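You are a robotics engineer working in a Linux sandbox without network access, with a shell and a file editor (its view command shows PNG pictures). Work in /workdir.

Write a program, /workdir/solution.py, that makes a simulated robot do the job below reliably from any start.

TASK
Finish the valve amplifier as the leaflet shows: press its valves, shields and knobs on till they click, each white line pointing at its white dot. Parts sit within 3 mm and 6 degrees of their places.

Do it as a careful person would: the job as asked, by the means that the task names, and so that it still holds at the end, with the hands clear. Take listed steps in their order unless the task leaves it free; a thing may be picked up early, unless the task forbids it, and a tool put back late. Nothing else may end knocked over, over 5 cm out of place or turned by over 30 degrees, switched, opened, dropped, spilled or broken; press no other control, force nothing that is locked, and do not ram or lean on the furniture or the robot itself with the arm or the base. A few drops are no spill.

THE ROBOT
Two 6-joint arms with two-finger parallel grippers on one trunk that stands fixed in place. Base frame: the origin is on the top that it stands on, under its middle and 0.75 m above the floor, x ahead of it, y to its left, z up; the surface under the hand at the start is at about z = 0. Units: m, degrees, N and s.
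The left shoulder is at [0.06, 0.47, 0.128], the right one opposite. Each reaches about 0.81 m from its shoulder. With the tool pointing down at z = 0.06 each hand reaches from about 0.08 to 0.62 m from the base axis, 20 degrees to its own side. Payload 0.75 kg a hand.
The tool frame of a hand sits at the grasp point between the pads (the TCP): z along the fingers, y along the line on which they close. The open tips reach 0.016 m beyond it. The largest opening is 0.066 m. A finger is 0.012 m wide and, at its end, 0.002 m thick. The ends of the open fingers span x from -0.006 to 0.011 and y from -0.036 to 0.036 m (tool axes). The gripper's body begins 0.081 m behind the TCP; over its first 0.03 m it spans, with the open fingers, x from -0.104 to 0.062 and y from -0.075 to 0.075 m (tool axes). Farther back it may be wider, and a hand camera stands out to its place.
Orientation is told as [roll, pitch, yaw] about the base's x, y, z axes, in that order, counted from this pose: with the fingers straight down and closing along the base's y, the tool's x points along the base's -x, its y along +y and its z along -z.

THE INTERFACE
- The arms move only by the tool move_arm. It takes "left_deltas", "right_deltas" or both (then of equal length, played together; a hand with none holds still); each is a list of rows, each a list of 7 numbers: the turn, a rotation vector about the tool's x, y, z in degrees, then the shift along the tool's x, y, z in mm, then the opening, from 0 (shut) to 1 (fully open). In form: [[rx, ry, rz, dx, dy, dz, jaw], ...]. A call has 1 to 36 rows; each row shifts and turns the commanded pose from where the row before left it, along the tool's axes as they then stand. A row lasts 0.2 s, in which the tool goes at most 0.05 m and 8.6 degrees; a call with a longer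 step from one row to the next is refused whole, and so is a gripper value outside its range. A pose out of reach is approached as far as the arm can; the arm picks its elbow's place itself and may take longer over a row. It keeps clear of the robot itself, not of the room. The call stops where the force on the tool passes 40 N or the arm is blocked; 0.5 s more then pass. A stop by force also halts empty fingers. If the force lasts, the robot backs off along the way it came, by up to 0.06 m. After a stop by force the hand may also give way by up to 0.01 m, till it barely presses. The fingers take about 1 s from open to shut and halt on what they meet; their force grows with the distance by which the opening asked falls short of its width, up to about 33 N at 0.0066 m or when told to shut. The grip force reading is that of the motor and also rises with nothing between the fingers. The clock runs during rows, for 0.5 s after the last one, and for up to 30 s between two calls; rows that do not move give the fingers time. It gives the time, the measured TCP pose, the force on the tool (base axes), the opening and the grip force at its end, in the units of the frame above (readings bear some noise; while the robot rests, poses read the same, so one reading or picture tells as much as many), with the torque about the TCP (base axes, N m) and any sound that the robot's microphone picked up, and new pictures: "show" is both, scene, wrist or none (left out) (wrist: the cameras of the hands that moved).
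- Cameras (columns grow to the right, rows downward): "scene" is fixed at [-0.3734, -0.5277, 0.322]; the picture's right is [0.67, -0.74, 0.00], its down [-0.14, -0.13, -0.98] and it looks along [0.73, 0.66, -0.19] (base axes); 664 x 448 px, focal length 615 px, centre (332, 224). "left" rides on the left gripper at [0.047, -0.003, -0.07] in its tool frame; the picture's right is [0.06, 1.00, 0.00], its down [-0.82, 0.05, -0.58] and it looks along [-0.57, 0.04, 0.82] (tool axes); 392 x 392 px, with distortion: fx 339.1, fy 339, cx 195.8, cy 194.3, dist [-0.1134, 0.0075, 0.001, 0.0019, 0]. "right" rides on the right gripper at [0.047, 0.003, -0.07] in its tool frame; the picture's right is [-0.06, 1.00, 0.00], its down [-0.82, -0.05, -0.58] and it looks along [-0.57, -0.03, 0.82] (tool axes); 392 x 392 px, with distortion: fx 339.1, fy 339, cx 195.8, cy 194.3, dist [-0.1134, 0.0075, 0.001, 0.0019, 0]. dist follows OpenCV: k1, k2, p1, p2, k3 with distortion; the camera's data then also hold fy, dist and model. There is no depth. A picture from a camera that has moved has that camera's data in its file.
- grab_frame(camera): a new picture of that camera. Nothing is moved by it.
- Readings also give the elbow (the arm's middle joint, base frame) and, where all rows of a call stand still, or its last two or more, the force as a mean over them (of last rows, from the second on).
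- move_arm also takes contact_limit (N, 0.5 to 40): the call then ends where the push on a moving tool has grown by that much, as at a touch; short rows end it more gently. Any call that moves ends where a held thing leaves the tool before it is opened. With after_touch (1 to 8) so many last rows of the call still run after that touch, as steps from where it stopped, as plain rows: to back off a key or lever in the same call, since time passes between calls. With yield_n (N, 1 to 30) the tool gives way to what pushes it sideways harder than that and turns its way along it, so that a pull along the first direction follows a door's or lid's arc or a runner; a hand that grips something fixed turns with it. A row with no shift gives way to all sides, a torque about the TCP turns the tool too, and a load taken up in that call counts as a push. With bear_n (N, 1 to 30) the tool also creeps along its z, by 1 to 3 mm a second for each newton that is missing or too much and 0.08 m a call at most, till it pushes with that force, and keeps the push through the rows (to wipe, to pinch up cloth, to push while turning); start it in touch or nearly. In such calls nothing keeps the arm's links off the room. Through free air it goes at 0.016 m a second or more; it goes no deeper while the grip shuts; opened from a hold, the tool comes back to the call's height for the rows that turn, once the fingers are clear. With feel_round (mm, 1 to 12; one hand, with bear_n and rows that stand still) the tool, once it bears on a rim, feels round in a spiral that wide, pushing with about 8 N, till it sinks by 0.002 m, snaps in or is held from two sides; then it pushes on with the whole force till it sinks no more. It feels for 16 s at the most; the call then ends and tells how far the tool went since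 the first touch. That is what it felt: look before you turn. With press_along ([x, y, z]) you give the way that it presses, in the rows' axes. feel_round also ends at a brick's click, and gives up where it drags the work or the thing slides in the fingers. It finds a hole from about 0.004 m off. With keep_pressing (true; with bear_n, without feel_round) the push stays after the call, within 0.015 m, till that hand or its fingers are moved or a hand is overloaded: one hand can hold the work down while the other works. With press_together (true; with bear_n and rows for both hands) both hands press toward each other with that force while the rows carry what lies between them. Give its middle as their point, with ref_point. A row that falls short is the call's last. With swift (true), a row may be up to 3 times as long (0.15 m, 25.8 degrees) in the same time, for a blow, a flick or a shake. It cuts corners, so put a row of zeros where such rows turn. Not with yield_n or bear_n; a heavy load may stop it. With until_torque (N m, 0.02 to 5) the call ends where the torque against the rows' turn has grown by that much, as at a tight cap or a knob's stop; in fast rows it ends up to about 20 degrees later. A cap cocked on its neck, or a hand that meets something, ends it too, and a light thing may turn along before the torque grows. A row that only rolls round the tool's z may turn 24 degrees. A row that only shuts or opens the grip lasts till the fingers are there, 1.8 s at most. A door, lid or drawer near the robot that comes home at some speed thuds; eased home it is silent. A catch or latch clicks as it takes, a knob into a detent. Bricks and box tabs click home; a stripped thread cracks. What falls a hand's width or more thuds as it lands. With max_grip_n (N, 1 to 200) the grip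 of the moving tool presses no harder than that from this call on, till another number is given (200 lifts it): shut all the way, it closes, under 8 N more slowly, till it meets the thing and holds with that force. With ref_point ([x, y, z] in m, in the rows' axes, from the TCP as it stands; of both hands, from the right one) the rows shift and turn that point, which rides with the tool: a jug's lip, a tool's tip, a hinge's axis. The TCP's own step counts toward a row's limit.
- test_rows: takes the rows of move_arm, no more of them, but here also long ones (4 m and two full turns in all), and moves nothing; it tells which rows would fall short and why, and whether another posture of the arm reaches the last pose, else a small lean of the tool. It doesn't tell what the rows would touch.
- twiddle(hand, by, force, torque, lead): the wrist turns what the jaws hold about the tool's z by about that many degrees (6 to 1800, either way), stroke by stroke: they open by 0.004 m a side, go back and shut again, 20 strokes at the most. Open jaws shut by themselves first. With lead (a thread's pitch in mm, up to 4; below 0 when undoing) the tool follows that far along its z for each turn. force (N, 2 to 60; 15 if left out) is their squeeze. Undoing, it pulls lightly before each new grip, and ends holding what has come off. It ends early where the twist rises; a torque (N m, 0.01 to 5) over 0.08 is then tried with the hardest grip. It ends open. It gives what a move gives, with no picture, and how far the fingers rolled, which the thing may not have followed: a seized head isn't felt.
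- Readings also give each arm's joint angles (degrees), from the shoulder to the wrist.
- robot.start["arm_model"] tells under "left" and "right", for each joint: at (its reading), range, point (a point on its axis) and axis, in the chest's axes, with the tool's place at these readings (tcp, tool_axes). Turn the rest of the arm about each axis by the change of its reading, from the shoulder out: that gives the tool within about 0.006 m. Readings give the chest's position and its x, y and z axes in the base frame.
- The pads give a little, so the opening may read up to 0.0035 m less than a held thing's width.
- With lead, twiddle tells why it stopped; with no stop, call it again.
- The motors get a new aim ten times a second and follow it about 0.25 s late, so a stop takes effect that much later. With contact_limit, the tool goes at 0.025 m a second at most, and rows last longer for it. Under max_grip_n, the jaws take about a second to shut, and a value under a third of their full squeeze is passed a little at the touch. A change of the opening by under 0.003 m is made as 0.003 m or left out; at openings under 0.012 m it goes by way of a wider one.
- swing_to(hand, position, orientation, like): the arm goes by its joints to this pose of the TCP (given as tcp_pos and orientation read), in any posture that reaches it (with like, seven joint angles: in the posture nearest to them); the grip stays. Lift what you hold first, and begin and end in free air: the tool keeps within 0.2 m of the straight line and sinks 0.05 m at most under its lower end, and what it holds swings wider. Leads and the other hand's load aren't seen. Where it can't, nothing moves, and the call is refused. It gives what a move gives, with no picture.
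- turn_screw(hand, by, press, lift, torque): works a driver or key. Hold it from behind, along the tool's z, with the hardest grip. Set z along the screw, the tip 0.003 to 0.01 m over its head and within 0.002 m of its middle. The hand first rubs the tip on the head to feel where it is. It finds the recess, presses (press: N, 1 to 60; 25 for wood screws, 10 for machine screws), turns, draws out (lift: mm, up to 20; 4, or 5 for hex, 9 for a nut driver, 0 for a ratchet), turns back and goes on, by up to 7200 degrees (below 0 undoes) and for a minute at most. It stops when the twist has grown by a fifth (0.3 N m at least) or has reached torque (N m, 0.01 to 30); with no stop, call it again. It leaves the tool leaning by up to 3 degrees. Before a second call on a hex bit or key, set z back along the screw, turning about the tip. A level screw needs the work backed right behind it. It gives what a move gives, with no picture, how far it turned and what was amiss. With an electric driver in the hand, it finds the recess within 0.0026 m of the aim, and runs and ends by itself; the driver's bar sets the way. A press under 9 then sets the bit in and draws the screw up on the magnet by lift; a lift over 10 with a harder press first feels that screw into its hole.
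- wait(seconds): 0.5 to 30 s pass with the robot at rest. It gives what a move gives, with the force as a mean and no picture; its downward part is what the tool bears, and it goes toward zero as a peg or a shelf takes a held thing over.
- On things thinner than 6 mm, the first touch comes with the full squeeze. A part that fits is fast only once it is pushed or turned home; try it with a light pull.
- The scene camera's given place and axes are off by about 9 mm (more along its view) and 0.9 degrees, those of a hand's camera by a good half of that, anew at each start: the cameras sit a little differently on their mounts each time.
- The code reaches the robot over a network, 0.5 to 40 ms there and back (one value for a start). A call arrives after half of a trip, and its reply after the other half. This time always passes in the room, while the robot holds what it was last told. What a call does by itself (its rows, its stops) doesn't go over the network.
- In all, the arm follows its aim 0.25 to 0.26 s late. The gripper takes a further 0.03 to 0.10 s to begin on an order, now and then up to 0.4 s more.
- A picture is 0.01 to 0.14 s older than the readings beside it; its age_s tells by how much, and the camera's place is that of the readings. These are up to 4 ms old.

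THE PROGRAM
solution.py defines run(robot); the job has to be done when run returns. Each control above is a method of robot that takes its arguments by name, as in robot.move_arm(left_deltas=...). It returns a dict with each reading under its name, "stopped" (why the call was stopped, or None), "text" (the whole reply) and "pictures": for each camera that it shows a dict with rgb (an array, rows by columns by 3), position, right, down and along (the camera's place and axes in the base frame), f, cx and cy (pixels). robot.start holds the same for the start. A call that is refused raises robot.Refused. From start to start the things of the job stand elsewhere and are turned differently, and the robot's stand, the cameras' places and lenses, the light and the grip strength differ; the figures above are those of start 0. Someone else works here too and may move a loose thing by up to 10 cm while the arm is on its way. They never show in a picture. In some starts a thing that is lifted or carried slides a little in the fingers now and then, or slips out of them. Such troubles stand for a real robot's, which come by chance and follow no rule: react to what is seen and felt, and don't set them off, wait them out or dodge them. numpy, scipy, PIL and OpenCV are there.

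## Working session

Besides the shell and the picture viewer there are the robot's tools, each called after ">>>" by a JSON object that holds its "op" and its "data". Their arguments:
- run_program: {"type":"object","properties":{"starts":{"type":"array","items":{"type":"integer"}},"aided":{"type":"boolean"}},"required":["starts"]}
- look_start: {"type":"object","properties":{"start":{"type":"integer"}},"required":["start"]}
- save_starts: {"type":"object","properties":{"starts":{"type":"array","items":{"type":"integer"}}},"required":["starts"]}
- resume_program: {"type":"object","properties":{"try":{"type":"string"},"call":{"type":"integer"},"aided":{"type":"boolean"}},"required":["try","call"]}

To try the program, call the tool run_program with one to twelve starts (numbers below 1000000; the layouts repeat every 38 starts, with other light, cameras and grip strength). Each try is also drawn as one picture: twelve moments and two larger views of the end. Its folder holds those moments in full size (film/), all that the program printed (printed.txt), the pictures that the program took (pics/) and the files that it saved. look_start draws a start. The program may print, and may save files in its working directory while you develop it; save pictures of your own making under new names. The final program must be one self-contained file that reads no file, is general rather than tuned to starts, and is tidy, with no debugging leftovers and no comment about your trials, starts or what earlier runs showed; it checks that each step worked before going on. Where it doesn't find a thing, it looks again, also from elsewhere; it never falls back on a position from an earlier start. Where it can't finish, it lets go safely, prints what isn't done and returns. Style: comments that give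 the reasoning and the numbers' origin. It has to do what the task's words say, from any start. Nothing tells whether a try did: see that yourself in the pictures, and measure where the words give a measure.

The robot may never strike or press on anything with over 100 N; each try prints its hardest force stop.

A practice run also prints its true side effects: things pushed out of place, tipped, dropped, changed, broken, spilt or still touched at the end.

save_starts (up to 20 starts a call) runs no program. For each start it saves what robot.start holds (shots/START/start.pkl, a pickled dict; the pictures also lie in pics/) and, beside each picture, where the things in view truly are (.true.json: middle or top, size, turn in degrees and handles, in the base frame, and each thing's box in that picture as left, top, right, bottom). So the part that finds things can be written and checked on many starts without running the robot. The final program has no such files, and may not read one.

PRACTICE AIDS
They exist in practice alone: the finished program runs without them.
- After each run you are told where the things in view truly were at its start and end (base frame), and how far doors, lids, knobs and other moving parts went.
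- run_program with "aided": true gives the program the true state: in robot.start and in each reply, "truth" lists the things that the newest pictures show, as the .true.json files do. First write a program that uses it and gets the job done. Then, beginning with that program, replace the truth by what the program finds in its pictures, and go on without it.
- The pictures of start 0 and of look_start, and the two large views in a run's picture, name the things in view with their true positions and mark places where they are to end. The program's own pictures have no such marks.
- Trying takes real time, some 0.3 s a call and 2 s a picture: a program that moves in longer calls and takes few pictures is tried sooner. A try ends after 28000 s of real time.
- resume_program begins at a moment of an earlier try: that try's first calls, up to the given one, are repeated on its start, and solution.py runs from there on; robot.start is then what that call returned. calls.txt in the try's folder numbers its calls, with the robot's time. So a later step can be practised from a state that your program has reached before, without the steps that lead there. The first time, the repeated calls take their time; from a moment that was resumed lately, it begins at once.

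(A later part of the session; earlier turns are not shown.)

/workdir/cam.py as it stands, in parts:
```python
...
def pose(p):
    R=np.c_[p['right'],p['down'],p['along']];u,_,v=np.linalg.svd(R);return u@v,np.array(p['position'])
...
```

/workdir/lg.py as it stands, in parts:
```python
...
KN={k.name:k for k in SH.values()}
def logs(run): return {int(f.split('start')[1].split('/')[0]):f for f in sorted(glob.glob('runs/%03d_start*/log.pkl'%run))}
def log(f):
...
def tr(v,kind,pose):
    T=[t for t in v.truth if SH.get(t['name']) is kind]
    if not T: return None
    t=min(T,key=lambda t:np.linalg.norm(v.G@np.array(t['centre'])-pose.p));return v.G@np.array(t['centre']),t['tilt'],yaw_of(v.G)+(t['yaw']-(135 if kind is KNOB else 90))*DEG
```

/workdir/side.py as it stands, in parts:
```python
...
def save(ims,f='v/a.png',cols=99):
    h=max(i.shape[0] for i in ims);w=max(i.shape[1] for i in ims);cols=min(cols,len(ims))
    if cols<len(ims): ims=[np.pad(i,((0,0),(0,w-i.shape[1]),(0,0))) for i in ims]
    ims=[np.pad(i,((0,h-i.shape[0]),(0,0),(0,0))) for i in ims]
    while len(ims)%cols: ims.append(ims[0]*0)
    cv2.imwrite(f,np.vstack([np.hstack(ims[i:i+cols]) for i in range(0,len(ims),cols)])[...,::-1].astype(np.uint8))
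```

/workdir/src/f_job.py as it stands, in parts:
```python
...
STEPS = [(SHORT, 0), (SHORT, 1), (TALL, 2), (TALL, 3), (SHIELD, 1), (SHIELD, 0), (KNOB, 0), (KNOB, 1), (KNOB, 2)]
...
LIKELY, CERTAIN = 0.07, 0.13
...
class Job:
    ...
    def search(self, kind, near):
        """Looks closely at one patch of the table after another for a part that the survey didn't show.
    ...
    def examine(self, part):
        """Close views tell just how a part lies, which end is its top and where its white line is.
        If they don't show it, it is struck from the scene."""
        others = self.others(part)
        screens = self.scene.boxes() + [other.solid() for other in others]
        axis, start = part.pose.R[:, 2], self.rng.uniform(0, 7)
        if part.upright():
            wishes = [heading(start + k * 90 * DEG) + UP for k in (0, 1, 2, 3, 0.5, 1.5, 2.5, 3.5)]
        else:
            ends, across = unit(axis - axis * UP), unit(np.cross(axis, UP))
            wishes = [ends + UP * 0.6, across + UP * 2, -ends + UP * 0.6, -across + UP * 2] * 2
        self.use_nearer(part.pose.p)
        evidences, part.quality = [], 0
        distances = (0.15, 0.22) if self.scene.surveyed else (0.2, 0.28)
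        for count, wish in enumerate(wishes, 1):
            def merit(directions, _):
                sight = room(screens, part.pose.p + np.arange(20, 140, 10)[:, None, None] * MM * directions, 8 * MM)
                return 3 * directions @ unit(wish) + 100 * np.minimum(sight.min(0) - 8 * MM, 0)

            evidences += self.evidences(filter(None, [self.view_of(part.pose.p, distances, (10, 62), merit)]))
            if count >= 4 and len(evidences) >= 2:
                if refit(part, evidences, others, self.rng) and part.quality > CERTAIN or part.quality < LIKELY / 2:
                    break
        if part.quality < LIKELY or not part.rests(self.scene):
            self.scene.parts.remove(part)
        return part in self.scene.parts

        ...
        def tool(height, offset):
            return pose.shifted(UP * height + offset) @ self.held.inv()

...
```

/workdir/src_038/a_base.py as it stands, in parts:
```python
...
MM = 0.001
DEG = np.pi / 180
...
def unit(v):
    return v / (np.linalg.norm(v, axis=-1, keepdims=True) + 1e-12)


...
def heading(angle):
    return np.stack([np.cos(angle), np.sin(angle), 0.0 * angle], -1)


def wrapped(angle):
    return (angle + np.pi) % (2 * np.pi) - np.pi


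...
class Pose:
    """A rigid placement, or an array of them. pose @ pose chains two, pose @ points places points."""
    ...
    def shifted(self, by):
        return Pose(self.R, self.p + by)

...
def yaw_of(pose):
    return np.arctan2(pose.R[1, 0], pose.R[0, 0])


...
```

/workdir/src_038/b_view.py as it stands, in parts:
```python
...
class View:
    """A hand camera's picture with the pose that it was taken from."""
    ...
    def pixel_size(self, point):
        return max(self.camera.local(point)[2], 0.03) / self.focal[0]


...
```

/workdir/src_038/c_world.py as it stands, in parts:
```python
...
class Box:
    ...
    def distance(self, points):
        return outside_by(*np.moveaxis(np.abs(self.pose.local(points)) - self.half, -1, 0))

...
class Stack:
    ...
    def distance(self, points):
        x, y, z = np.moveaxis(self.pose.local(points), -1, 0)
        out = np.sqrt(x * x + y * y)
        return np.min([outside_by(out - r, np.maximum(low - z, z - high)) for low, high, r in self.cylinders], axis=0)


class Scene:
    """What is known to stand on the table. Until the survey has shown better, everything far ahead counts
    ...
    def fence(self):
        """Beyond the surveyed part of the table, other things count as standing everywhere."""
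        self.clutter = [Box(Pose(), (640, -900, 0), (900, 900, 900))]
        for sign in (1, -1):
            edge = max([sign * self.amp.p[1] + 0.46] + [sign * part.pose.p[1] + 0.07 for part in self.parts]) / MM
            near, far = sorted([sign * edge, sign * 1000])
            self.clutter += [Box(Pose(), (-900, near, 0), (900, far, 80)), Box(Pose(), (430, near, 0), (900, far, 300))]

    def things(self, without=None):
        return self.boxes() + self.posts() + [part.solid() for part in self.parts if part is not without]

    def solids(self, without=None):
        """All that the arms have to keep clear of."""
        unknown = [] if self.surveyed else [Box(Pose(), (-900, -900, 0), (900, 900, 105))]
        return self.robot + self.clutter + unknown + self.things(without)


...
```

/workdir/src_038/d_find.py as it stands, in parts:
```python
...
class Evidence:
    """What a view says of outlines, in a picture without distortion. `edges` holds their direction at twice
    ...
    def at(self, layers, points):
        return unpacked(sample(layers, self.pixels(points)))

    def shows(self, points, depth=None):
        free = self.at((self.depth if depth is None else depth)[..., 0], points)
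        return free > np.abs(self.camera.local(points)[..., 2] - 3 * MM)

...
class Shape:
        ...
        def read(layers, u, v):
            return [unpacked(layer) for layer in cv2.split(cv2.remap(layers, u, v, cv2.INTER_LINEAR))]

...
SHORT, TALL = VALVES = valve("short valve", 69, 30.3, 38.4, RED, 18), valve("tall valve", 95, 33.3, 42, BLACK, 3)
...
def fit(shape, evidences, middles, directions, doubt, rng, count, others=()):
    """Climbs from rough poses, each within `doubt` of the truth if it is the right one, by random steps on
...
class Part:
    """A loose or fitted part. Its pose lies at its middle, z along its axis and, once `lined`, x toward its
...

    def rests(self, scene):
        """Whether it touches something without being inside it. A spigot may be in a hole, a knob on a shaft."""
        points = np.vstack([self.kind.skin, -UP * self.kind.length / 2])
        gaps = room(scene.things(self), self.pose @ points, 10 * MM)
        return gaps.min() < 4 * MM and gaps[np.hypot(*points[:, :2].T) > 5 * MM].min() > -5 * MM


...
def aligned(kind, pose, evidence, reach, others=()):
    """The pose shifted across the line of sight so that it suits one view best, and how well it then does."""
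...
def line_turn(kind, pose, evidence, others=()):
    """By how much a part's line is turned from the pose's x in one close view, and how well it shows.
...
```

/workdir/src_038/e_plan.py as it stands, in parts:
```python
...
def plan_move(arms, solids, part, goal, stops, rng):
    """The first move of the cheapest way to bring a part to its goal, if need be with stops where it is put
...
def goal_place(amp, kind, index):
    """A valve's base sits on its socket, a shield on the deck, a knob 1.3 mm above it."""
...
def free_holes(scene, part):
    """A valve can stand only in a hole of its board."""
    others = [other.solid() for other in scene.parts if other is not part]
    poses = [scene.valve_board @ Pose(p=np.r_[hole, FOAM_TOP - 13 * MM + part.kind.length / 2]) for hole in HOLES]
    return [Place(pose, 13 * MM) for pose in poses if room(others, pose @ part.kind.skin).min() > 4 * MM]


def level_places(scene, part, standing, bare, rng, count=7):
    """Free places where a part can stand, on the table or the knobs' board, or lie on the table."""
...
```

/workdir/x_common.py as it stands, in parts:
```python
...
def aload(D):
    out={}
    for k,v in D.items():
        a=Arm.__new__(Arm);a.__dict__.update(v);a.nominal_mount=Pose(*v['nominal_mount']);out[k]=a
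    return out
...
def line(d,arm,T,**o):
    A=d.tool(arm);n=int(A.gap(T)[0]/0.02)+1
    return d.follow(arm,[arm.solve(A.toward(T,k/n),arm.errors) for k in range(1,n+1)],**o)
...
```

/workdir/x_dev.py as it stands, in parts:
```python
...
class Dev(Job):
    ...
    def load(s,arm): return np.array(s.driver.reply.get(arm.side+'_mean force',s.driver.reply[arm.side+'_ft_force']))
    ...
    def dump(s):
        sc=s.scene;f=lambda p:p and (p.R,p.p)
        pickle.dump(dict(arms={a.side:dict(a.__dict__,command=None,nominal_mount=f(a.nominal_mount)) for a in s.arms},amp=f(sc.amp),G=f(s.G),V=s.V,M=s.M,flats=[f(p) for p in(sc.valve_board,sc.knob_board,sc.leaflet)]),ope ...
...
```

```bash
cd /workdir; export OMP_NUM_THREADS=1 OPENBLAS_NUM_THREADS=1; cat runs/03[4-8]_start*/log.txt | grep GONE | sed -E 's/.*examine ([a-z ]+) \[.* (q-?[0-9.]+) .* e(-?[0-9.]+),(-?[0-9.]+),(-?[0-9.]+).*/\2 \1 \3 \4 \5/' | grep -v "q-" | sort -r | head -8; cat > t57.py <<'E'
# collects in-hand line views of valves
exec(open('lg.py').read())
out=[]
for run in (35,36,37,38):
  for s,f in logs(run).items():
    arms,sc,V=log(f);k=0
    for i,v in enumerate(V):
        if v.tag=='closed': k=0
        if v.tag!='line' or v.kind not in VALVES: continue
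        t=tr(v,v.kind,v.tool@v.held)
        if t: out.append((run,s,v.n,k,v.kind.name,v.arm.side,v.q,v.rgb,v.focal,v.centre,v.dist,v.width,(v.held.R,v.held.p),t))
        k+=1
pickle.dump(out,open('lines.pkl','wb'));print(len(out))
E
python3 t57.py; cat > t58.py <<'E'
exec(open('lg.py').read())
np.set_printoptions(precision=1,suppress=True,linewidth=200)
A={};R=[]
def flank(kind,pose,e):
    "lateral offset of the base from its two flanks"
    across=unit(np.cross(pose.R[:,2],e.camera.p-pose.p));offs=np.arange(-2.5,2.51,.05)*MM;h=kind.line[:,2]
    P=pose.p+h[:,None]*pose.R[:,2];out=[]
    for sg in(1,-1):
        Q=P[None]+(offs+sg*15.0*MM)[:,None,None]*across;b=1.0*e.view.pixel_size(P[0])
        ok=e.shows(Q+sg*across*2*MM);d=np.abs(e.at(e.white,Q+sg*b*across)-e.at(e.white,Q-sg*b*across));out.append((np.sqrt(d)*ok).mean(1))
    return offs,out,across
for run,s,n,k,kn,side,q,rgb,fo,ce,di,w,h,t in pickle.load(open('lines.pkl','rb')):
    if (run,s) not in A: A[run,s]=aload(pickle.load(open(logs(run)[s],'rb'))['arms'])
    v=View(A[run,s][side],q,dict(rgb=rgb,f=fo[0],fy=fo[1],cx=ce[0],cy=ce[1],dist=di),w);kind=KN[kn];pose=v.tool@Pose(*h);e=Evidence(v,[])
    true=wrapped(t[2]-yaw_of(pose));a,c=line_turn(kind,pose,e)
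    offs,(l,r),ac=flank(kind,pose,e);o=offs[np.argmax(l+r)];a2,c2=line_turn(kind,pose.shifted(ac*o),e)
    p3=aligned(kind,pose,e,1.5*MM)[0];a3,c3=line_turn(kind,pose.shifted(ac*((p3.p-pose.p)@ac)),e)
    R.append((run,s,n,k,kind is TALL,true/DEG,(a-true)/DEG,c,(a2-true)/DEG,o/MM,l.max(),r.max(),(offs[l.argmax()]-offs[r.argmax()])/MM,(a3-true)/DEG,t[1]))
R=np.array(R,float);np.save('/tmp/R.npy',R);F=R[R[:,3]==0]
rms=lambda x:'%.2f/%.1f/%.1f'%(np.sqrt(np.mean(x**2)),np.percentile(np.abs(x),95),np.abs(x).max())
print(len(R),len(F),'prior',rms(F[:,5]),np.sort(np.abs(F[:,5]))[-8:]);G=R[R[:,7]>.42]
for T in(0,1): g=G[G[:,4]==T];print(T,len(g),'plain',rms(g[:,6]),'flank',rms(g[:,8]),'aligned',rms(g[:,13]),'dw',np.percentile(g[:,12],[10,50,90]))
print('illegible',(R[:,7]<.42).sum());f=F[F[:,7]>.42];print('corr',np.corrcoef(f[:,5],f[:,6])[0,1],'mean',rms((f[:,6]-f[:,5])/2))
print(G[np.argsort(-np.abs(G[:,6]))[:12]])
E
python3 t58.py
```

```text
q0.26 short valve -1.5 -0.3 -1.1
q0.23 short valve 68.1 137.7 -21.0
q0.21 knob -1.1 0.1 -3.4
q0.13 knob 248.9 -116.8 -31.3
q0.12 knob -103.6 -109.7 -13.0
q0.12 knob -103.0 -108.1 -11.1
q0.11 knob 2.3 -137.5 -13.2
q0.11 knob 153.8 -230.6 -0.5
412
412 189 prior 2.65/6.8/10.9 [ 7.9  8.1  8.9  9.2 10.  10.2 10.3 10.9]
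0 202 plain 0.79/1.5/2.7 flank 6.79/10.4/12.0 aligned 1.92/4.0/7.5 dw [-3.2  0.   0.6]
1 206 plain 1.24/2.6/3.9 flank 2.83/4.9/9.2 aligned 1.62/3.3/6.2 dw [-2.5 -0.   1.4]
illegible 4
corr -0.02108525393078799 mean 1.45/3.6/5.6
[[ 38.   48.  144.    1.    1.    4.1  -3.9   1.    2.4  -1.7   0.6   0.8   1.2  -0.3   1. ]
 [ 38.   48.  143.    0.    1.    0.1  -3.6   1.    2.6  -1.6   0.7   0.8   4.1   0.2   1. ]
 [ 38.   48.  145.    2.    1.    3.7  -3.5   0.9   2.5  -1.6   0.6   0.8  -0.1  -1.8   1. ]
 [ 35.    8.  153.    1.    1.    3.7  -3.5   0.6   1.1  -1.2   0.2   0.5   0.9  -5.4   2. ]
 [ 35.    8.  152.    0.    1.    0.8  -3.    0.6   3.   -1.6   0.4   0.4  -0.9  -3.7   2. ]
 [ 36.   21.  164.    1.    1.    3.   -3.    0.7   0.2  -0.8   0.8   0.7  -0.2  -0.5   0. ]
 [ 36.    3.  109.    0.    1.    3.9   2.8   0.9   2.9  -0.1   0.6   1.    0.4   1.5   1. ]
 [ 38.   40.  166.    0.    0.  -10.3  -2.7   0.8  -5.7   0.7   0.4   0.8  -2.2  -1.9   1. ]
 [ 35.   13.  145.    0.    1.    0.9  -2.7   0.8  -3.4   0.2   0.6   0.8  -1.2  -1.    0. ]
 [ 36.   11.  167.    2.    1.    2.3  -2.7   0.7  -2.4  -0.1   0.9   0.9  -1.   -2.3   1. ]
 [ 38.   46.  170.    1.    1.    2.8  -2.7   0.6  -3.3   0.1   0.6   0.5   1.6  -1.5   0. ]
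 [ 36.   11.  165.    0.    1.   -1.1  -2.6   0.8  -3.8   0.3   0.8   0.7   0.1  -3.    1. ]]
```

```bash
cd /workdir; export OMP_NUM_THREADS=1 OPENBLAS_NUM_THREADS=1; grep -B2 -A2 "e68.1,137.7" runs/03[4-8]_start*/log.txt | cut -c1-200; awk '$1>=700 && $1<=1130' runs/038_start39/log.txt | cut -c1-250 | grep -v " amp "
```

```text
runs/036_start18/log.txt- 702  94   put e133.8,-63.0,30.0 t0/92 
runs/036_start18/log.txt- 706  95 amp [0.1  0.06]
runs/036_start18/log.txt: 742 101 examine short valve [269. 292.  -6.] n 6 q0.23 f49  e68.1,137.7,-21.0 t168/92 GONE
runs/036_start18/log.txt- 742 101 SETBACK a short valve is not where it was
runs/036_start18/log.txt- 750 102 amp [0.26 0.03]
 700  88    [L0.1 c0.90 e-0.0,-0.4,-0.5 t0/0 y-0.0] 8:8.4 2:1.7 [L0.1 c0.88 e-0.4,-0.6,-0.3 t0/1 y-0.1] F14:12 F18:20 <snap> F22:22 d[ 0.3 -0.2 -2.7] [pressed w28.4 e-0.2,0.1,-1.0 t0/0 y0.1]
 701  89   put e0.0,0.0,0.0 t0/0 y0.0 CLICKED
 734  94 examine short valve [218. 384.  18.] n 4 q-0.27 f158  e82.9,13.7,2.6 t13/92 GONE
 734  94 SETBACK a short valve is not where it was
 877 127 survey [1, 1, 1] tal0:0.26 tal33:0.15 sho89:0.25 shi90:0.28 shi102:0.27 kno3:0.32 kno2:0.24 kno87:0.19  cpu 146
 934 131 examine short valve [134. 369.  15.] n 4 q0.30 f741  e-0.7,-0.5,0.2 t91/92 
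 955 135 board [-0.22 -0.2 ] e [-0.28  0.17]
 955 135 plan short valve left c79.5 r-2.9 h5 b13 p-94 roll150 g-0.5 > LIE [174. 251.  15.] cpu 172
1004 137    pre0.24 [closed w6.2 e0.5,-0.8,-0.5 t91/89]
1031 139    [hover e0.1,0.0,0.3 t90/89] [down w5.9 e-0.8,-0.2,-0.2 t90/88]
1031 140   put e-0.7,-1.1,-0.3 t90/91 
1059 145 examine short valve [175. 252.  15.] n 4 q0.23 f813  e-0.3,-0.2,0.2 t90/91 
1079 149 board [ 0.14 -0.09] e [-0.14  0.07]
1079 149 plan short valve left c7.2 r4.0 h51 b9 p55 roll275 g5.3 > UP [334. 237.  45.] cpu 189
1116 151    pre0.21 [closed w25.9 e-1.0,0.6,0.3 t90/92]
```

```bash
cd /workdir; export OMP_NUM_THREADS=1 OPENBLAS_NUM_THREADS=1; python3 - <<'E'
import sys;sys.path.insert(0,'/workdir');from ed import *
sub('d',"    def rests(self, scene):","    def rests(self, scene, play=4.5 * MM):")
sub('d',"return gaps.min() < 4 * MM and gaps[np.hypot(*points[:, :2].T) > 5 * MM].min() > -5 * MM","return gaps.min() < play and gaps[np.hypot(*points[:, :2].T) > 5 * MM].min() > -play - 0.5 * MM")
sub('f',"        if part.quality < LIKELY or not part.rests(self.scene):","""        # Views from above leave the height in some doubt, which doesn't count against a clear fit.
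        if part.quality < LIKELY or not part.rests(self.scene, (9 if part.quality > 1.25 * CERTAIN else 4.5) * MM):""")
E
cat t45.py; python3 - <<'E'
# how things were moved by someone else
import pickle,glob,numpy as np,re
for f in sorted(glob.glob('runs/03[3-8]_start*/log.txt')):
    L=open(f).read().split('\n')
    for i,l in enumerate(L):
        if 'GONE' in l and any('not where' in x for x in L[i+1:i+3]):
            m=re.search(r'examine (.*) \[(.*)\].* e(-?[\d.]+),(-?[\d.]+),(-?[\d.]+)',l)
            if m: p=np.array(m[2].split(),float);e=np.array([m[3],m[4],m[5]],float);print(f[5:17],l[:4],m[1],p,'>',(p-e).round(),'%.0f'%np.hypot(*e[:2]))
E
```

```text
# replays the planner on logged scenes: t45.py run start:view ...
exec(open('lg.py').read())
import sys,time,re
np.set_printoptions(precision=1,suppress=True,linewidth=200)
run=int(sys.argv[1])
for a in sys.argv[2:]:
    s,pat=a.split(':');f=logs(run)[int(s)];arms,sc,V=log(f);arms=list(arms.values())
    for arm in arms: arm.barred=[]
    L=open(f.replace('pkl','txt')).read().split('\n');done=0
    for i,l in enumerate(L):
        if 'CLICKED' in l or re.search('push .*snap',l): done+=1
        if ' plan ' in l and re.search(pat,l):
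            n=int(l.split()[1]);sc.parts=V[n-1].parts;e=L[i-1] if 'examine' in L[i-1] else L[i-2]
            p=np.array(re.search(r'\[(.*?)\]',e)[1].split(),float)*MM;part=min(sc.parts,key=lambda q:np.linalg.norm(q.pose.p-p))
            sc.parts=V[n].parts if n<len(V) and len(V[n].parts)==len(sc.parts) else sc.parts;part=min(sc.parts,key=lambda q:np.linalg.norm(q.pose.p-p))
            part.lined=True;sc.fence();step=STEPS[min(done,8)]
            if step[0] is not part.kind: continue
            goal=goal_place(sc.amp,*step);rng=np.random.default_rng(0);t=time.time();stops=[]
            for level in range(3):
                if level==1: stops=level_places(sc,part,True,lambda p:True,rng) if part.kind not in VALVES else free_holes(sc,part)
                elif level==2: stops+=level_places(sc,part,False,lambda p:True,rng)
                p=plan_move(arms,sc.solids(part),part,goal,stops,rng)
                if p.cost<5.5+level*4: break
            g=p.grip
            print(s,' '.join(l.split()[1:]).split('cpu')[0],'\n      NOW','NONE' if g is None else '%s c%.1f r%.1f h%.0f b%.0f p%.0f roll%.0f g%.1f > %s %s'%(p.arm.side,p.cost,p.room/MM,(g[0]+p.part.kind.length/2)/MM,g[1]/MM,g[2]/DEG,g[3]/DEG,g[4]/MM,'GOAL' if p.place.final else 'UP' if p.place.pose.R[2,2]>.9 else 'LIE',(p.place.pose.p/MM).round()),'%.1fs'%(time.time()-t),flush=True)
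033_start0/l  740 tall valve [356. 430.  12.] > [354. 416.  15.] 14
033_start31/ 1302 knob [ 243. -174.  -10.] > [ 250. -107.   16.] 67
033_start8/l  638 short valve [212. 379.  -2.] > [210. 342.  15.] 37
034_start1/l  402 short valve [221. 385.  15.] > [283. 380.  15.] 62
035_start2/l  818 short valve [144. 230.  22.] > [120. 142.  15.] 91
035_start2/l 3206 knob [ 296. -173.   -6.] > [332.  53.  61.] 229
035_start2/l 3696 knob [229. -55.  50.] > [332.  53.  61.] 149
035_start2/l 4371 knob [353. -71.  21.] > [332.  53.  61.] 126
036_start11/  497 short valve [241. 389.  22.] > [233. 452.  15.] 63
036_start16/ 2108 knob [443. 286.  16.] > [392. 362.   9.] 92
036_start18/  742 short valve [269. 292.  -6.] > [201. 154.  15.] 154
036_start18/ 1486 short valve [284. -52.  55.] > [200. 154.  15.] 223
036_start18/ 1978 short valve [286. 101.  40.] > [201. 154.  15.] 100
036_start18/ 5280 short valve [356.  64.  55.] > [354. 108.  86.] 44
037_start30/ 1662 knob [ 228. -165.   -9.] > [ 321. -153.   16.] 94
037_start33/  641 short valve [272. 386.   5.] > [320. 380.  15.] 48
038_start37/ 1364 knob [ 250. -165.   -8.] > [ 237. -122.   17.] 45
038_start39/  734 short valve [218. 384.  18.] > [135. 370.  15.] 84
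038_start40/  774 short valve [151. 308.  16.] > [182. 368.  15.] 68
038_start46/ 2282 knob [426. 374.  -4.] > [448. 432.   8.] 62
```

```bash
cd /workdir; export OMP_NUM_THREADS=1 OPENBLAS_NUM_THREADS=1; cat > t59.py <<'E'
# planner after random displacements of parts lying on the table
exec(open('lg.py').read())
import sys,time,re
np.set_printoptions(precision=0,suppress=True,linewidth=200)
rng=np.random.default_rng(int(sys.argv[1]));cases=[]
for run in (36,37,38):
  for s,f in logs(run).items():
    D=pickle.load(open(f,'rb'));L=open(f.replace('pkl','txt')).read().split('\n');done=0
    for i,l in enumerate(L):
        if 'CLICKED' in l or re.search('push .*snap',l): done+=1
        if ' plan ' in l and done<9:
            n=int(l.split()[1]);e=L[i-1] if 'examine' in L[i-1] else L[i-2];m=re.search(r'\[(.*?)\]',e)
            if 'examine' not in e or n>=len(D['V']): continue
            p=np.array(m[1].split(),float)*MM
            if p[2]<.021: cases.append((run,s,{k:D[k] for k in('arms','amp','flats')},D['V'][n]['parts'],p,STEPS[done]))
print(len(cases));t0=time.time();out=[]
while time.time()-t0<520:
    run,s,D,parts,p,step=cases[rng.integers(len(cases))];arms=list(aload(D['arms']).values());sc=Scene(arms);P=lambda x:x and Pose(*x)
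    for a in arms: a.barred=[]
    sc.amp=P(D['amp']);sc.valve_board,sc.knob_board,sc.leaflet=map(P,D['flats']);sc.surveyed=True
    for k,R,q in parts: x=Part(KN[k],q,R[:,2]);x.pose=Pose(R,q);sc.parts.append(x)
    part=min(sc.parts,key=lambda q:np.linalg.norm(q.pose.p-p))
    if part.kind is not step[0] or (part.pose@part.kind.skin)[:,2].min()>.004: continue
    part.pose=part.pose.shifted(heading(rng.uniform(0,7))*rng.uniform(.04,.1));part.lined=True
    pts=part.pose@part.kind.skin;gap=min(x.distance(pts).min() for x in sc.robot+sc.things(part))
    if gap<.003: continue
    sc.fence();goal=goal_place(sc.amp,*step);stops=[]
    for level in range(3):
        if level==1: stops=level_places(sc,part,True,lambda p:True,rng) if part.kind not in VALVES else free_holes(sc,part)
        elif level==2: stops+=level_places(sc,part,False,lambda p:True,rng)
        pl=plan_move(arms,sc.solids(part),part,goal,stops,rng)
        if pl.cost<5.5+level*4: break
    out.append((pl.cost,pl.room))
    if pl.cost>30 or pl.room<0: print(run,s,part.kind.name,part.pose.p/MM,'axis',part.pose.R[:,2]*10,'gap %.0f c%.0f r%.1f'%(gap/MM,pl.cost,pl.room/MM),flush=True)
print(len(out),np.percentile([c for c,r in out],[50,75,90]))
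E
python3 t59.py 1 > o0.txt & python3 t59.py 2 > o1.txt; wait; cat o0.txt o1.txt
```

```text
273
38 66 knob [ 379. -337.   10.] axis [-10.   3.   0.] gap 107 c57 r-2.4
36 2 knob [ 107. -201.    8.] axis [ 0.  0. 10.] gap 75 c32 r4.5
57 [ 8. 10. 16.]
273
60 [ 7. 11. 15.]
```

```bash
cd /workdir && cat mk.sh && wc src/*.py && cat src/a_base.py
```

```text
cat src/*.py x_dev.py > solution.py; python3 -c "import solution"
   336   1775  14036 src/a_base.py
   193   1301   9457 src/b_view.py
   222   1545  11050 src/c_world.py
   506   3973  28843 src/d_find.py
   235   1834  12396 src/e_plan.py
   715   4253  35723 src/f_job.py
  2207  14681 111505 total
from collections import Counter, namedtuple

import cv2
import numpy as np
from scipy.optimize import least_squares
from scipy.spatial.transform import Rotation

MM = 0.001
DEG = np.pi / 180
EX, EY, UP = np.eye(3)
SIDES = ("left", "right")


class Setback(Exception):
    """A step didn't work."""


class Stopped(Setback):
    """The robot broke off a move."""


class Missing(Setback):
    """Something is no longer where it was."""


# --------------------------------------------------------------------------- geometry

def unit(v):
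    return v / (np.linalg.norm(v, axis=-1, keepdims=True) + 1e-12)


def turn(rotvec):
    """The rotation matrix of a rotation vector."""
    return cv2.Rodrigues(np.asarray(rotvec, float))[0]


def turns(axis, angles):
    """The rotation matrices about one axis for an array of angles."""
    cross, angles = np.cross(np.eye(3), axis), np.asarray(angles)[..., None, None]
    return np.eye(3) + np.sin(angles) * cross + (1 - np.cos(angles)) * (cross @ cross)


def turn_of(matrix):
    """The rotation vector of a rotation matrix."""
    return Rotation.from_matrix(matrix).as_rotvec()


def angle_between(a, b):
    return np.arccos(np.clip(unit(a) @ unit(b), -1, 1))


def heading(angle):
    return np.stack([np.cos(angle), np.sin(angle), 0.0 * angle], -1)


def wrapped(angle):
    return (angle + np.pi) % (2 * np.pi) - np.pi


def axes_from(z, x):
    """Axes with the given z, and with x as near to the given one as it can be."""
    z = unit(np.asarray(z, float))
    x = x - z * (x @ z)
    if np.linalg.norm(x) < 1e-6:
        x = np.cross(z, [0.48, 0.6, 0.64])
    x = unit(x)
    return np.column_stack([x, np.cross(z, x), z])


class Pose:
    """A rigid placement, or an array of them. pose @ pose chains two, pose @ points places points."""

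    def __init__(self, R=np.eye(3), p=(0, 0, 0)):
        self.R, self.p = R, np.array(p, float)

    def __matmul__(self, other):
        if isinstance(other, Pose):
            return Pose(self.R @ other.R, (self.R @ other.p[..., None])[..., 0] + self.p)
        return np.asarray(other) @ self.R.T + self.p

    def __getitem__(self, index):
        return Pose(self.R[index], self.p[index])

    def inv(self):
        return Pose(self.R.T, -self.R.T @ self.p)

    def local(self, points):
        return (points - self.p) @ self.R

    def shifted(self, by):
        return Pose(self.R, self.p + by)

    def nudged(self, step):
        """Turned about its own origin by step[:3] and shifted by step[3:], along the outer axes."""
        return Pose(turn(step[:3]) @ self.R, self.p + step[3:])

    def toward(self, other, share):
        return self.nudged(share * np.r_[turn_of(other.R @ self.R.T), other.p - self.p])

    def gap(self, other):
        """The distance and the angle to another pose."""
        return np.linalg.norm(self.p - other.p), np.linalg.norm(turn_of(self.R.T @ other.R))


def placed(poses, points):
    """A list of points placed by each of an array of poses."""
    return points @ np.swapaxes(poses.R, -1, -2) + poses.p[..., None, :]


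def flat_pose(x, y, yaw, z=0.0):
    return Pose(turn(UP * yaw), (x, y, z))


def yaw_of(pose):
    return np.arctan2(pose.R[1, 0], pose.R[0, 0])


# --------------------------------------------------------------------------- the arms

# Link lengths as robot.start["arm_model"] gives them.
UPPER_ARM = np.array([0.05955, 0, 0.3])
FOREARM, HAND = 0.3, 0.2
WRIST_TO_TOOL = np.array([[0, 0, 1], [0, 1, 0], [-1, 0, 0.0]])
# The tool's axes at an orientation of zero.
TOOL_DOWN = np.diag([-1.0, 1, -1])
# The joints' ranges less a margin. Past 76 degrees the waist meets the trunk. The elbow, which is straight
# at 11 degrees, and the wrist are kept bent one way, clear of their singular postures.
JOINT_RANGE = np.array([[-60, 74], [-95, 67], [28, 172], [-165, 165], [14, 122], [-169, 169]]) * DEG
PARKED = np.array([0, -30, 100, 0, 105, 0]) * DEG
# How far each joint trails its command through friction, measured by coming at a pose from both sides.
JOINT_LAG = np.array([0.1, 0.55, 0.4, 0.15, 0.15, 0.1]) * DEG
# How far each joint gives under the arm's own weight, for each metre of level lever to the TCP.
JOINT_SAG = np.array([0, 1.87, 1.35, 2.15, 1.39, 0]) * DEG
JOINT_STIFFNESS = np.array([60, 265, 227, 78, 50, 10])
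FULL_OPENING = 66 * MM
NO_ERRORS = np.zeros(17)


class Arm:
    """Kinematics of one arm. Joint angles are always those that the motors read; `errors` holds what
    calibration found between these and the truth: 6 joint offsets, the shoulder's shift (3) and tilt (2),
    and the turn (3) and shift (3) of the camera on its mount."""

    def __init__(self, side, start):
        self.side = side
        self.shoulder = np.add(start["chest position"], start["arm_model"][side]["point"][1])
        self.signs = np.array([-1, 1, 1, -1, 1, -1]) if side == "left" else np.ones(6)
        self.errors = NO_ERRORS
        self.opening, self.trim = FULL_OPENING, np.zeros(6)
        self.command, self.in_step = None, False
        # Postures that the arm has failed to get into.
        self.barred = []
        self.nominal_mount = read_tool(start, side).inv() @ read_camera(start["pictures"][side])

    def links(self, q, errors):
        """Elbow, wrist and tool pose."""
        a = (q + errors[:6]) * self.signs
        upper = turn([*errors[9:11], 0]) @ turn(UP * a[0]) @ turn(EY * a[1])
        fore = upper @ turn(EY * (a[2] - np.pi / 2))
        R = fore @ turn(EX * a[3]) @ turn(EY * a[4]) @ turn(EX * a[5]) @ WRIST_TO_TOOL
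        elbow = self.shoulder + errors[6:9] + upper @ UPPER_ARM
        wrist = elbow + fore[:, 0] * FOREARM
        return elbow, wrist, Pose(R, wrist + R[:, 2] * HAND)

    def elbow(self, q):
        """The elbow's place for an array of postures."""
        a = (q + self.errors[:6]) * self.signs
        return self.shoulder + turns(UP, a[..., 0]) @ turns(EY, a[..., 1]) @ UPPER_ARM

    def tool(self, q):
        return self.links(q, self.errors)[2]

    def tool_as_read(self, q):
        return self.links(q, NO_ERRORS)[2]

    def jacobian(self, q):
        """How the TCP shifts (first three rows) and turns with each joint."""
        moved = [self.tool_as_read(q + 1e-4 * joint) for joint in np.eye(6)]
        here = self.tool_as_read(q)
        return np.array([np.r_[pose.p - here.p, turn_of(pose.R @ here.R.T)] for pose in moved]).T / 1e-4

    def sag(self, q):
        return JOINT_SAG * self.jacobian(q)[2]

    def wind_up(self, q, push):
        """How far the command has to lie beyond the joints for the tool to exert a force and torque."""
        return push @ self.jacobian(q) / JOINT_STIFFNESS

    def mount(self, errors=None):
        """The camera's pose in the tool frame."""
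        return self.nominal_mount.nudged((self.errors if errors is None else errors)[11:])

    def solve(self, pose, errors=None):
        """The joint angles for a tool pose, or for an array of them."""
        errors = self.errors if errors is None else errors
        pose = Pose(turn([*errors[9:11], 0]), self.shoulder + errors[6:9]).inv() @ pose
        x, y, z = np.moveaxis(pose.p - HAND * pose.R[..., 2], -1, 0)
        out, upper = np.hypot(x, y), np.linalg.norm(UPPER_ARM)
        span, crank = np.hypot(out, z), np.arctan2(UPPER_ARM[0], UPPER_ARM[2])
        rise = np.arccos(np.clip((upper ** 2 + span ** 2 - FOREARM ** 2) / (2 * upper * span), -1, 1))
        bend = np.arccos(np.clip((span ** 2 - upper ** 2 - FOREARM ** 2) / (2 * upper * FOREARM), -1, 1))
        waist, lean, elbow = np.arctan2(y, x), np.arctan2(out, z) - rise - crank, bend + crank
        W = turns(-EY, lean + elbow - np.pi / 2) @ turns(-UP, waist) @ pose.R @ WRIST_TO_TOOL.T
        a = [waist, lean, elbow, np.arctan2(W[..., 1, 0], -W[..., 2, 0]), np.arccos(np.clip(W[..., 0, 0], -1, 1)),
             np.arctan2(W[..., 0, 1], W[..., 0, 2])]
        return wrapped(np.stack(a, -1) * self.signs - errors[:6])

    def reach(self, pose, spare=0.0):
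        """The joint angles for a true tool pose, or None if they are not within range by `spare`."""
        q = self.solve(pose)
        return q if range_left(q) > spare else None


def range_left(q):
    return np.minimum(q - JOINT_RANGE[:, 0], JOINT_RANGE[:, 1] - q).min(-1)


def read_tool(reply, side):
    turned = Rotation.from_euler("xyz", reply[side + "_orientation"], degrees=True).as_matrix()
    return Pose(turned @ TOOL_DOWN, reply[side + "_tcp_pos"])


def read_camera(picture):
    return Pose(axes_from(picture["along"], np.asarray(picture["right"])), picture["position"])


class Driver:
    """Sends moves to the robot and keeps its latest readings. Rows count from the commanded pose, which
    the robot doesn't report, so that is tracked here. It also counts how often a part has been heard to
    snap home and to pop out again."""

    def __init__(self, robot):
        self.robot, self.reply, self.snaps, self.pops = robot, robot.start, 0, 0
        self.arms = {side: Arm(side, robot.start) for side in SIDES}
        for arm in self.arms.values():
            self.take_command(arm)

    def receive(self, reply):
        self.reply, heard = reply, str(reply.get("heard", ""))
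        self.snaps += heard.count("snap")
        self.pops += heard.count("pop")

    def joints(self, arm):
        """The TCP reading is finer than the joint readings, so it is used wherever both agree."""
        coarse = np.delete(self.reply[arm.side + "_joint angles"], 2) * DEG
        change = wrapped(arm.solve(read_tool(self.reply, arm.side), NO_ERRORS) - coarse)
        return coarse + change if np.abs(change).max() < 1 * DEG else coarse

    def tool(self, arm):
        return arm.tool(self.joints(arm))

    def width(self, arm):
        return self.reply[arm.side + "_width"]

    def force(self, arm):
        return np.array(self.reply[arm.side + "_ft_force"])

    def take_command(self, arm):
        """A swing to where the arm already is gives it a known command, under which it presses on nothing."""
        q = self.joints(arm)
        arm.command, arm.trim = arm.tool_as_read(q + arm.sag(q)), np.zeros(6)
        orientation = Rotation.from_matrix(arm.command.R @ TOOL_DOWN).as_euler("xyz", degrees=True)
        posture = np.insert(arm.solve(arm.command, NO_ERRORS), 2, 0) / DEG
        try:
            self.receive(self.robot.swing_to(hand=arm.side, position=arm.command.p.tolist(),
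                                             orientation=orientation.tolist(), like=posture.tolist()))
            arm.in_step = True
        except self.robot.Refused:
            # After a stop, the robot's own command is near the pose that it reads.
            arm.command, arm.in_step = read_tool(self.reply, arm.side), False

    def send(self, arm, rows, **options):
        """Plays rows of (turn, shift)."""
        for first in range(0, len(rows), 36):
            batch = np.array(rows[first:first + 36])
            deltas = np.c_[batch, np.full(len(batch), arm.opening / FULL_OPENING)].tolist()
            try:
                self.receive(self.robot.move_arm(**{arm.side + "_deltas": deltas}, **options))
            except self.robot.Refused as refusal:
                raise Stopped(str(refusal)) from refusal
            for row in batch:
                arm.command = arm.command @ Pose(turn(row[:3] * DEG), row[3:] * MM)
            reason = self.reply["stopped"]
            if not reason and ("out of reach" in self.reply["text"] or self.joints(arm)[2] < 13 * DEG):
                reason = "a pose is out of reach"
                arm.barred.append(self.joints(arm))
            if reason:
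                self.take_command(arm)
                raise Stopped(reason)

    def play(self, arm, aims):
        """Commands a list of joint angles as they are, one row each where that is not too long."""
        rows = []
        poses = [arm.command] + [arm.tool_as_read(aim) for aim in aims]
        for a, b in zip(poses, poses[1:]):
            distance, angle = a.gap(b)
            count = int(max(distance / (48 * MM), angle / (8.4 * DEG))) + 1
            for k in range(count):
                step = a.toward(b, k / count).inv() @ a.toward(b, (k + 1) / count)
                rows.append(np.r_[turn_of(step.R) / DEG, step.p / MM])
        self.send(arm, rows)

    def follow(self, arm, path):
        """Moves through a list of joint angles. Each joint is led by its friction lag while it moves;
        the lead is taken back at the end, or the joint would creep on while the robot rests."""
        q = self.joints(arm)
        aims, lead = [], np.zeros(6)
        for goal in path:
            way = goal - q
            lead = np.clip(lead + 3 * way, -JOINT_LAG, JOINT_LAG)
            distance = np.linalg.norm(arm.tool(goal).p - arm.tool(q).p)
            count = int(max(distance / (40 * MM), np.abs(way).max() / (8 * DEG))) + 1
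            aims += [q + way * k / count + lead for k in range(1, count + 1)]
            q = goal
            # What settling has taught holds only nearby.
            arm.trim = arm.trim * np.exp(-distance / 0.15)
        self.play(arm, [aim + arm.sag(aim) + arm.trim for aim in aims + [aims[-1]] * 2 + [q]])

    def settle(self, arm, pose, within=0.6 * MM, tries=5):
        """Corrects the small rest by which the soft joints miss a pose."""
        q = arm.solve(pose)
        for _ in range(tries):
            distance, angle = self.tool(arm).gap(pose)
            if distance + 0.05 * angle < within:
                break
            self.follow(arm, [q])
            arm.trim = np.clip(arm.trim + 0.3 * (q - self.joints(arm)), -0.4 * DEG, 0.4 * DEG)

    def set_opening(self, arm, opening):
        arm.opening = float(np.clip(opening, 0, FULL_OPENING))
        self.send(arm, np.zeros((2, 6)))

    def look(self, arm):
        """A still row lets the arm come to rest and gives a picture together with its readings."""
        self.send(arm, np.zeros((1, 6)), show="wrist")
        return View(arm, self.joints(arm), self.reply["pictures"][arm.side], self.width(arm))
```

```bash
cd /workdir && cat src/b_view.py
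```

```text
# --------------------------------------------------------------------------- pictures

class View:
    """A hand camera's picture with the pose that it was taken from."""

    def __init__(self, arm, q, picture, width):
        self.arm, self.q, self.width = arm, q, width
        self.rgb = np.asarray(picture["rgb"], np.uint8)
        self.size = np.array(self.rgb.shape[1::-1])
        self.focal = np.array([picture["f"], picture.get("fy", picture["f"])])
        self.centre = np.array([picture["cx"], picture["cy"]])
        self.dist = np.asarray(picture.get("dist", np.zeros(5)), float)
        self.place()

    def place(self):
        self.tool = self.arm.tool(self.q)
        self.camera = self.tool @ self.arm.mount()

    def project(self, points, camera=None):
        """Pixels of points; those behind the camera or far outside its field get (-99, -99)."""
        P = (camera or self.camera).local(points)
        depth = np.maximum(P[..., 2], 1e-4)
        x, y = P[..., 0] / depth, P[..., 1] / depth
        k1, k2, p1, p2, k3 = self.dist
        r2 = x * x + y * y
        radial = 1 + r2 * (k1 + r2 * (k2 + r2 * k3))
        uv = np.stack([x * radial + 2 * p1 * x * y + p2 * (r2 + 2 * x * x),
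                       y * radial + 2 * p2 * x * y + p1 * (r2 + 2 * y * y)], -1)
        return np.where((r2 < 1.5)[..., None], uv * self.focal + self.centre, -99.0)

    def inside(self, uv, border=2):
        return np.all((uv >= border) & (uv <= self.size - 1 - border), axis=-1)

    def pixel_size(self, point):
        return max(self.camera.local(point)[2], 0.03) / self.focal[0]


def sample(image, uv):
    """Bilinear values of an image at pixels of any array shape; zero outside it."""
    flat = uv.reshape(-1, 2).astype(np.float32)
    grid = np.zeros((len(flat) // 1024 + 1, 1024, 2), np.float32)
    grid.reshape(-1, 2)[:len(flat)] = flat
    values = cv2.remap(image, grid, None, cv2.INTER_LINEAR)
    return values.reshape(-1, *image.shape[2:])[:len(flat)].reshape(uv.shape[:-1] + image.shape[2:])


def square(count, step):
    """A centred square grid of points in the plane z = 0."""
    line = (np.arange(count) - (count - 1) / 2) * step
    return np.stack([*np.meshgrid(line, line), np.zeros((count, count))], -1)


def vertex(before, at, after):
    """Where the parabola through three equally spaced values peaks, from the middle one."""
    return np.clip((before - after) / np.minimum(2 * (before - 2 * at + after), -1e-9), -1, 1)


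def aimed(arm, eye, target, roll):
    """The tool pose that puts the camera at `eye`, facing `target`, its picture's right toward `roll`."""
    along = unit(target - eye)
    down = unit(np.cross(along, heading(roll)))
    return Pose(np.stack([np.cross(down, along), down, along], -1), eye) @ arm.mount().inv()


# --------------------------------------------------------------------------- the amplifier

# The amplifier's frame lies on the table under its middle: x along the sockets, from GAIN to VOLUME,
# y toward the transformers. Its measures were triangulated from hand camera pictures.
DECK, SOCKET_TOP = 50.7 * MM, 64.5 * MM
SOCKETS = np.array([[-75, -2], [-25, -2], [26, -2], [75, -2]]) * MM
SHAFTS = np.array([[-62, -60], [0, -60], [62, -60]]) * MM
AMID_MARKS = np.array([0, -30 * MM, DECK])
SOCKET_DOT, SHAFT_DOT = heading(-90 * DEG), heading(-135 * DEG)
PATCH_STEP = 0.4 * MM


def drawn(half, shape):
    """A smooth-edged template of a shape(x, y), given in mm."""
    count = int(2 * half * MM / PATCH_STEP)
    x, y, _ = np.moveaxis(square(4 * count, PATCH_STEP / 4) / MM, -1, 0)
    return cv2.resize(shape(x, y).astype(np.float32), (count, count), interpolation=cv2.INTER_AREA)


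def socket_face(x, y):
    face = (np.hypot(x, y) < 15.5) & (np.hypot(x, y) > 4.2) & ~((np.abs(x) < 1.3) & (np.abs(y + 2.8) < 2.8))
    for pin in (np.arange(8) + 0.5) * 45 * DEG:
        face &= np.hypot(x - 8.7 * np.sin(pin), y - 8.7 * np.cos(pin)) > 1.4
    return face


def deck_marks():
    """(place, template) of the 4 socket faces, the 7 white dots and the 30 dial ticks."""
    dot = drawn(4.8, lambda x, y: np.hypot(x, y) < 3)
    marks = [(np.r_[xy, SOCKET_TOP], drawn(11.2, socket_face)) for xy in SOCKETS]
    marks += [(np.r_[xy, DECK] + 24 * MM * SOCKET_DOT, dot) for xy in SOCKETS]
    marks += [(np.r_[xy, DECK] + 18 * MM * SHAFT_DOT, dot) for xy in SHAFTS]
    for angle in np.arange(-45, 199, 27) * DEG:
        c, s, _ = heading(angle)
        tick = drawn(3.6, lambda x, y: (np.abs(x * c + y * s) < 2) & (np.abs(y * c - x * s) < 0.5))
        marks += [(np.r_[xy, DECK] + 16.26 * MM * heading(angle), tick) for xy in SHAFTS]
    return marks


MARKS = deck_marks()


def match_marks(view, amp, marks, reach):
    """Looks for deck marks within `reach` of where they should be. Gives their places and pixels.
    Correlation is normalised, so that glare on the deck does no harm."""
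    red = np.float32(view.rgb[..., 0])
    places, pixels = [], []
    for place, template in marks:
        if not view.inside(view.project(amp @ place), 5):
            continue
        grid = square(len(template) + 2 * int(reach / PATCH_STEP), PATCH_STEP)
        patch = sample(red, view.project(amp @ (place + grid)).clip(0, view.size - 1))
        blur = 0.9 * view.pixel_size(amp @ place) / PATCH_STEP
        template = cv2.GaussianBlur(template, (0, 0), blur, borderType=cv2.BORDER_REPLICATE)
        score = cv2.matchTemplate(patch, template, cv2.TM_CCOEFF_NORMED)
        row, column = np.unravel_index(score.argmax(), score.shape)
        if score.max() > 0.7 and 0 < min(row, column) and max(row, column) < len(score) - 1:
            peak = np.array([column + vertex(*score[row, column - 1:column + 2]),
                             row + vertex(*score[row - 1:row + 2, column])])
            places.append(place)
            pixels.append(view.project(amp @ (place + np.r_[(peak - (len(score) - 1) / 2) * PATCH_STEP, 0])))
    return np.reshape(places, (-1, 3)), np.reshape(pixels, (-1, 2))


def track_amp(view, amp, doubt):
    """Refines the amplifier's pose in one view, from coarse marks to fine ones. `doubt` is how far the
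    given pose may be off. Gives the pose, and the marks that agree with it."""
    step = np.zeros(6)
    spread = np.repeat([doubt / 0.25, doubt], 3)
    stages = [(22 * MM, MARKS[:4], 6), (8 * MM, MARKS[:11], 2), (3 * MM, MARKS, 0.7), (1.6 * MM, MARKS, 0.4)]
    for reach, marks, noise in stages:
        if reach > 3 * doubt and reach > 3 * MM:
            continue
        places, pixels = match_marks(view, amp.nudged(step), marks, reach)
        if len(places):
            step = least_squares(lambda s: np.r_[(view.project(amp.nudged(s) @ places) - pixels).ravel() / noise,
                                                 s / spread], step, loss="cauchy", x_scale=0.01).x
    amp = amp.nudged(step)
    good = np.linalg.norm(view.project(amp @ places) - pixels, axis=1) < 1.2
    return amp, places[good], pixels[good]


def search_amp(view):
    """Finds the amplifier anywhere in a view, by its row of four pale sockets on blue."""
    step, middle = 2 * MM, np.array([0.3, 0.05, SOCKET_TOP])
    uv = view.project(middle + square(320, step))
    pale = np.log(sample(view.rgb, uv)[..., 0] + 20.0)
    guesses = []
    grid = square(100, step)
    for yaw in np.arange(0, 360, 4) * DEG:
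        x, y, _ = np.moveaxis(grid @ turn(UP * yaw), -1, 0)
        discs = np.min([np.hypot(x - sx, y - sy) for sx, sy in SOCKETS], axis=0) < 15.5 * MM
        around = (np.abs(x) < 98 * MM) & (np.abs(y) < 24 * MM) & ~discs
        score = cv2.filter2D(pale, -1, (discs / discs.sum() - around / around.sum()).astype(np.float32))
        row, column = np.unravel_index(score.argmax(), score.shape)
        guesses.append((score.max(), *(middle[:2] + (np.array([column, row]) - 159.5) * step), yaw))
    found = [track_amp(view, flat_pose(*guess[1:]), 10 * MM) for guess in sorted(guesses, reverse=True)[:6]]
    amp, places, _ = max(found, key=lambda result: len(result[1]))
    return amp if len(places) >= 14 else None


def calibrate(arms, amp, sightings):
    """Fits the arms' errors and the amplifier's place to sightings (view, amplifier's pose as the camera
    saw it). Gives the amplifier's pose and each sighting's miss."""
    # Expected sizes of the errors, from the robot's description.
    spread = np.repeat([2 * DEG, 4 * MM, 1.5 * MM, 0.3 * DEG, 0.5 * DEG, 5 * MM], [6, 2, 1, 2, 3, 3])

    def misses(x):
        errors, wanted, out = dict(zip(arms, x[3:].reshape(len(arms), -1))), flat_pose(*x[:3]), []
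        for view, seen in sightings:
            mine = errors[view.arm]
            got = view.arm.links(view.q, mine)[2] @ view.arm.mount(mine) @ seen
            # A turn counts as the shift that it makes at 0.2 m, about the distance of view.
            out.append(np.r_[turn_of(got.R @ wanted.R.T) * 0.2, got @ (UP * DECK) - wanted @ (UP * DECK)])
        return np.array(out)

    def cost(x):
        miss = misses(x).ravel() / (0.3 * MM)
        return np.r_[miss / (1 + (miss / 2) ** 2) ** 0.25, (x[3:].reshape(len(arms), -1) / spread).ravel()]

    first = np.r_[amp.p[:2], yaw_of(amp), np.ravel([arm.errors for arm in arms])]
    x = least_squares(cost, first, x_scale=0.01, ftol=1e-3).x
    for arm, errors in zip(arms, x[3:].reshape(len(arms), -1)):
        arm.errors = errors
    for view, _ in sightings:
        view.place()
    return flat_pose(*x[:3]), np.linalg.norm(misses(x), axis=1)
```

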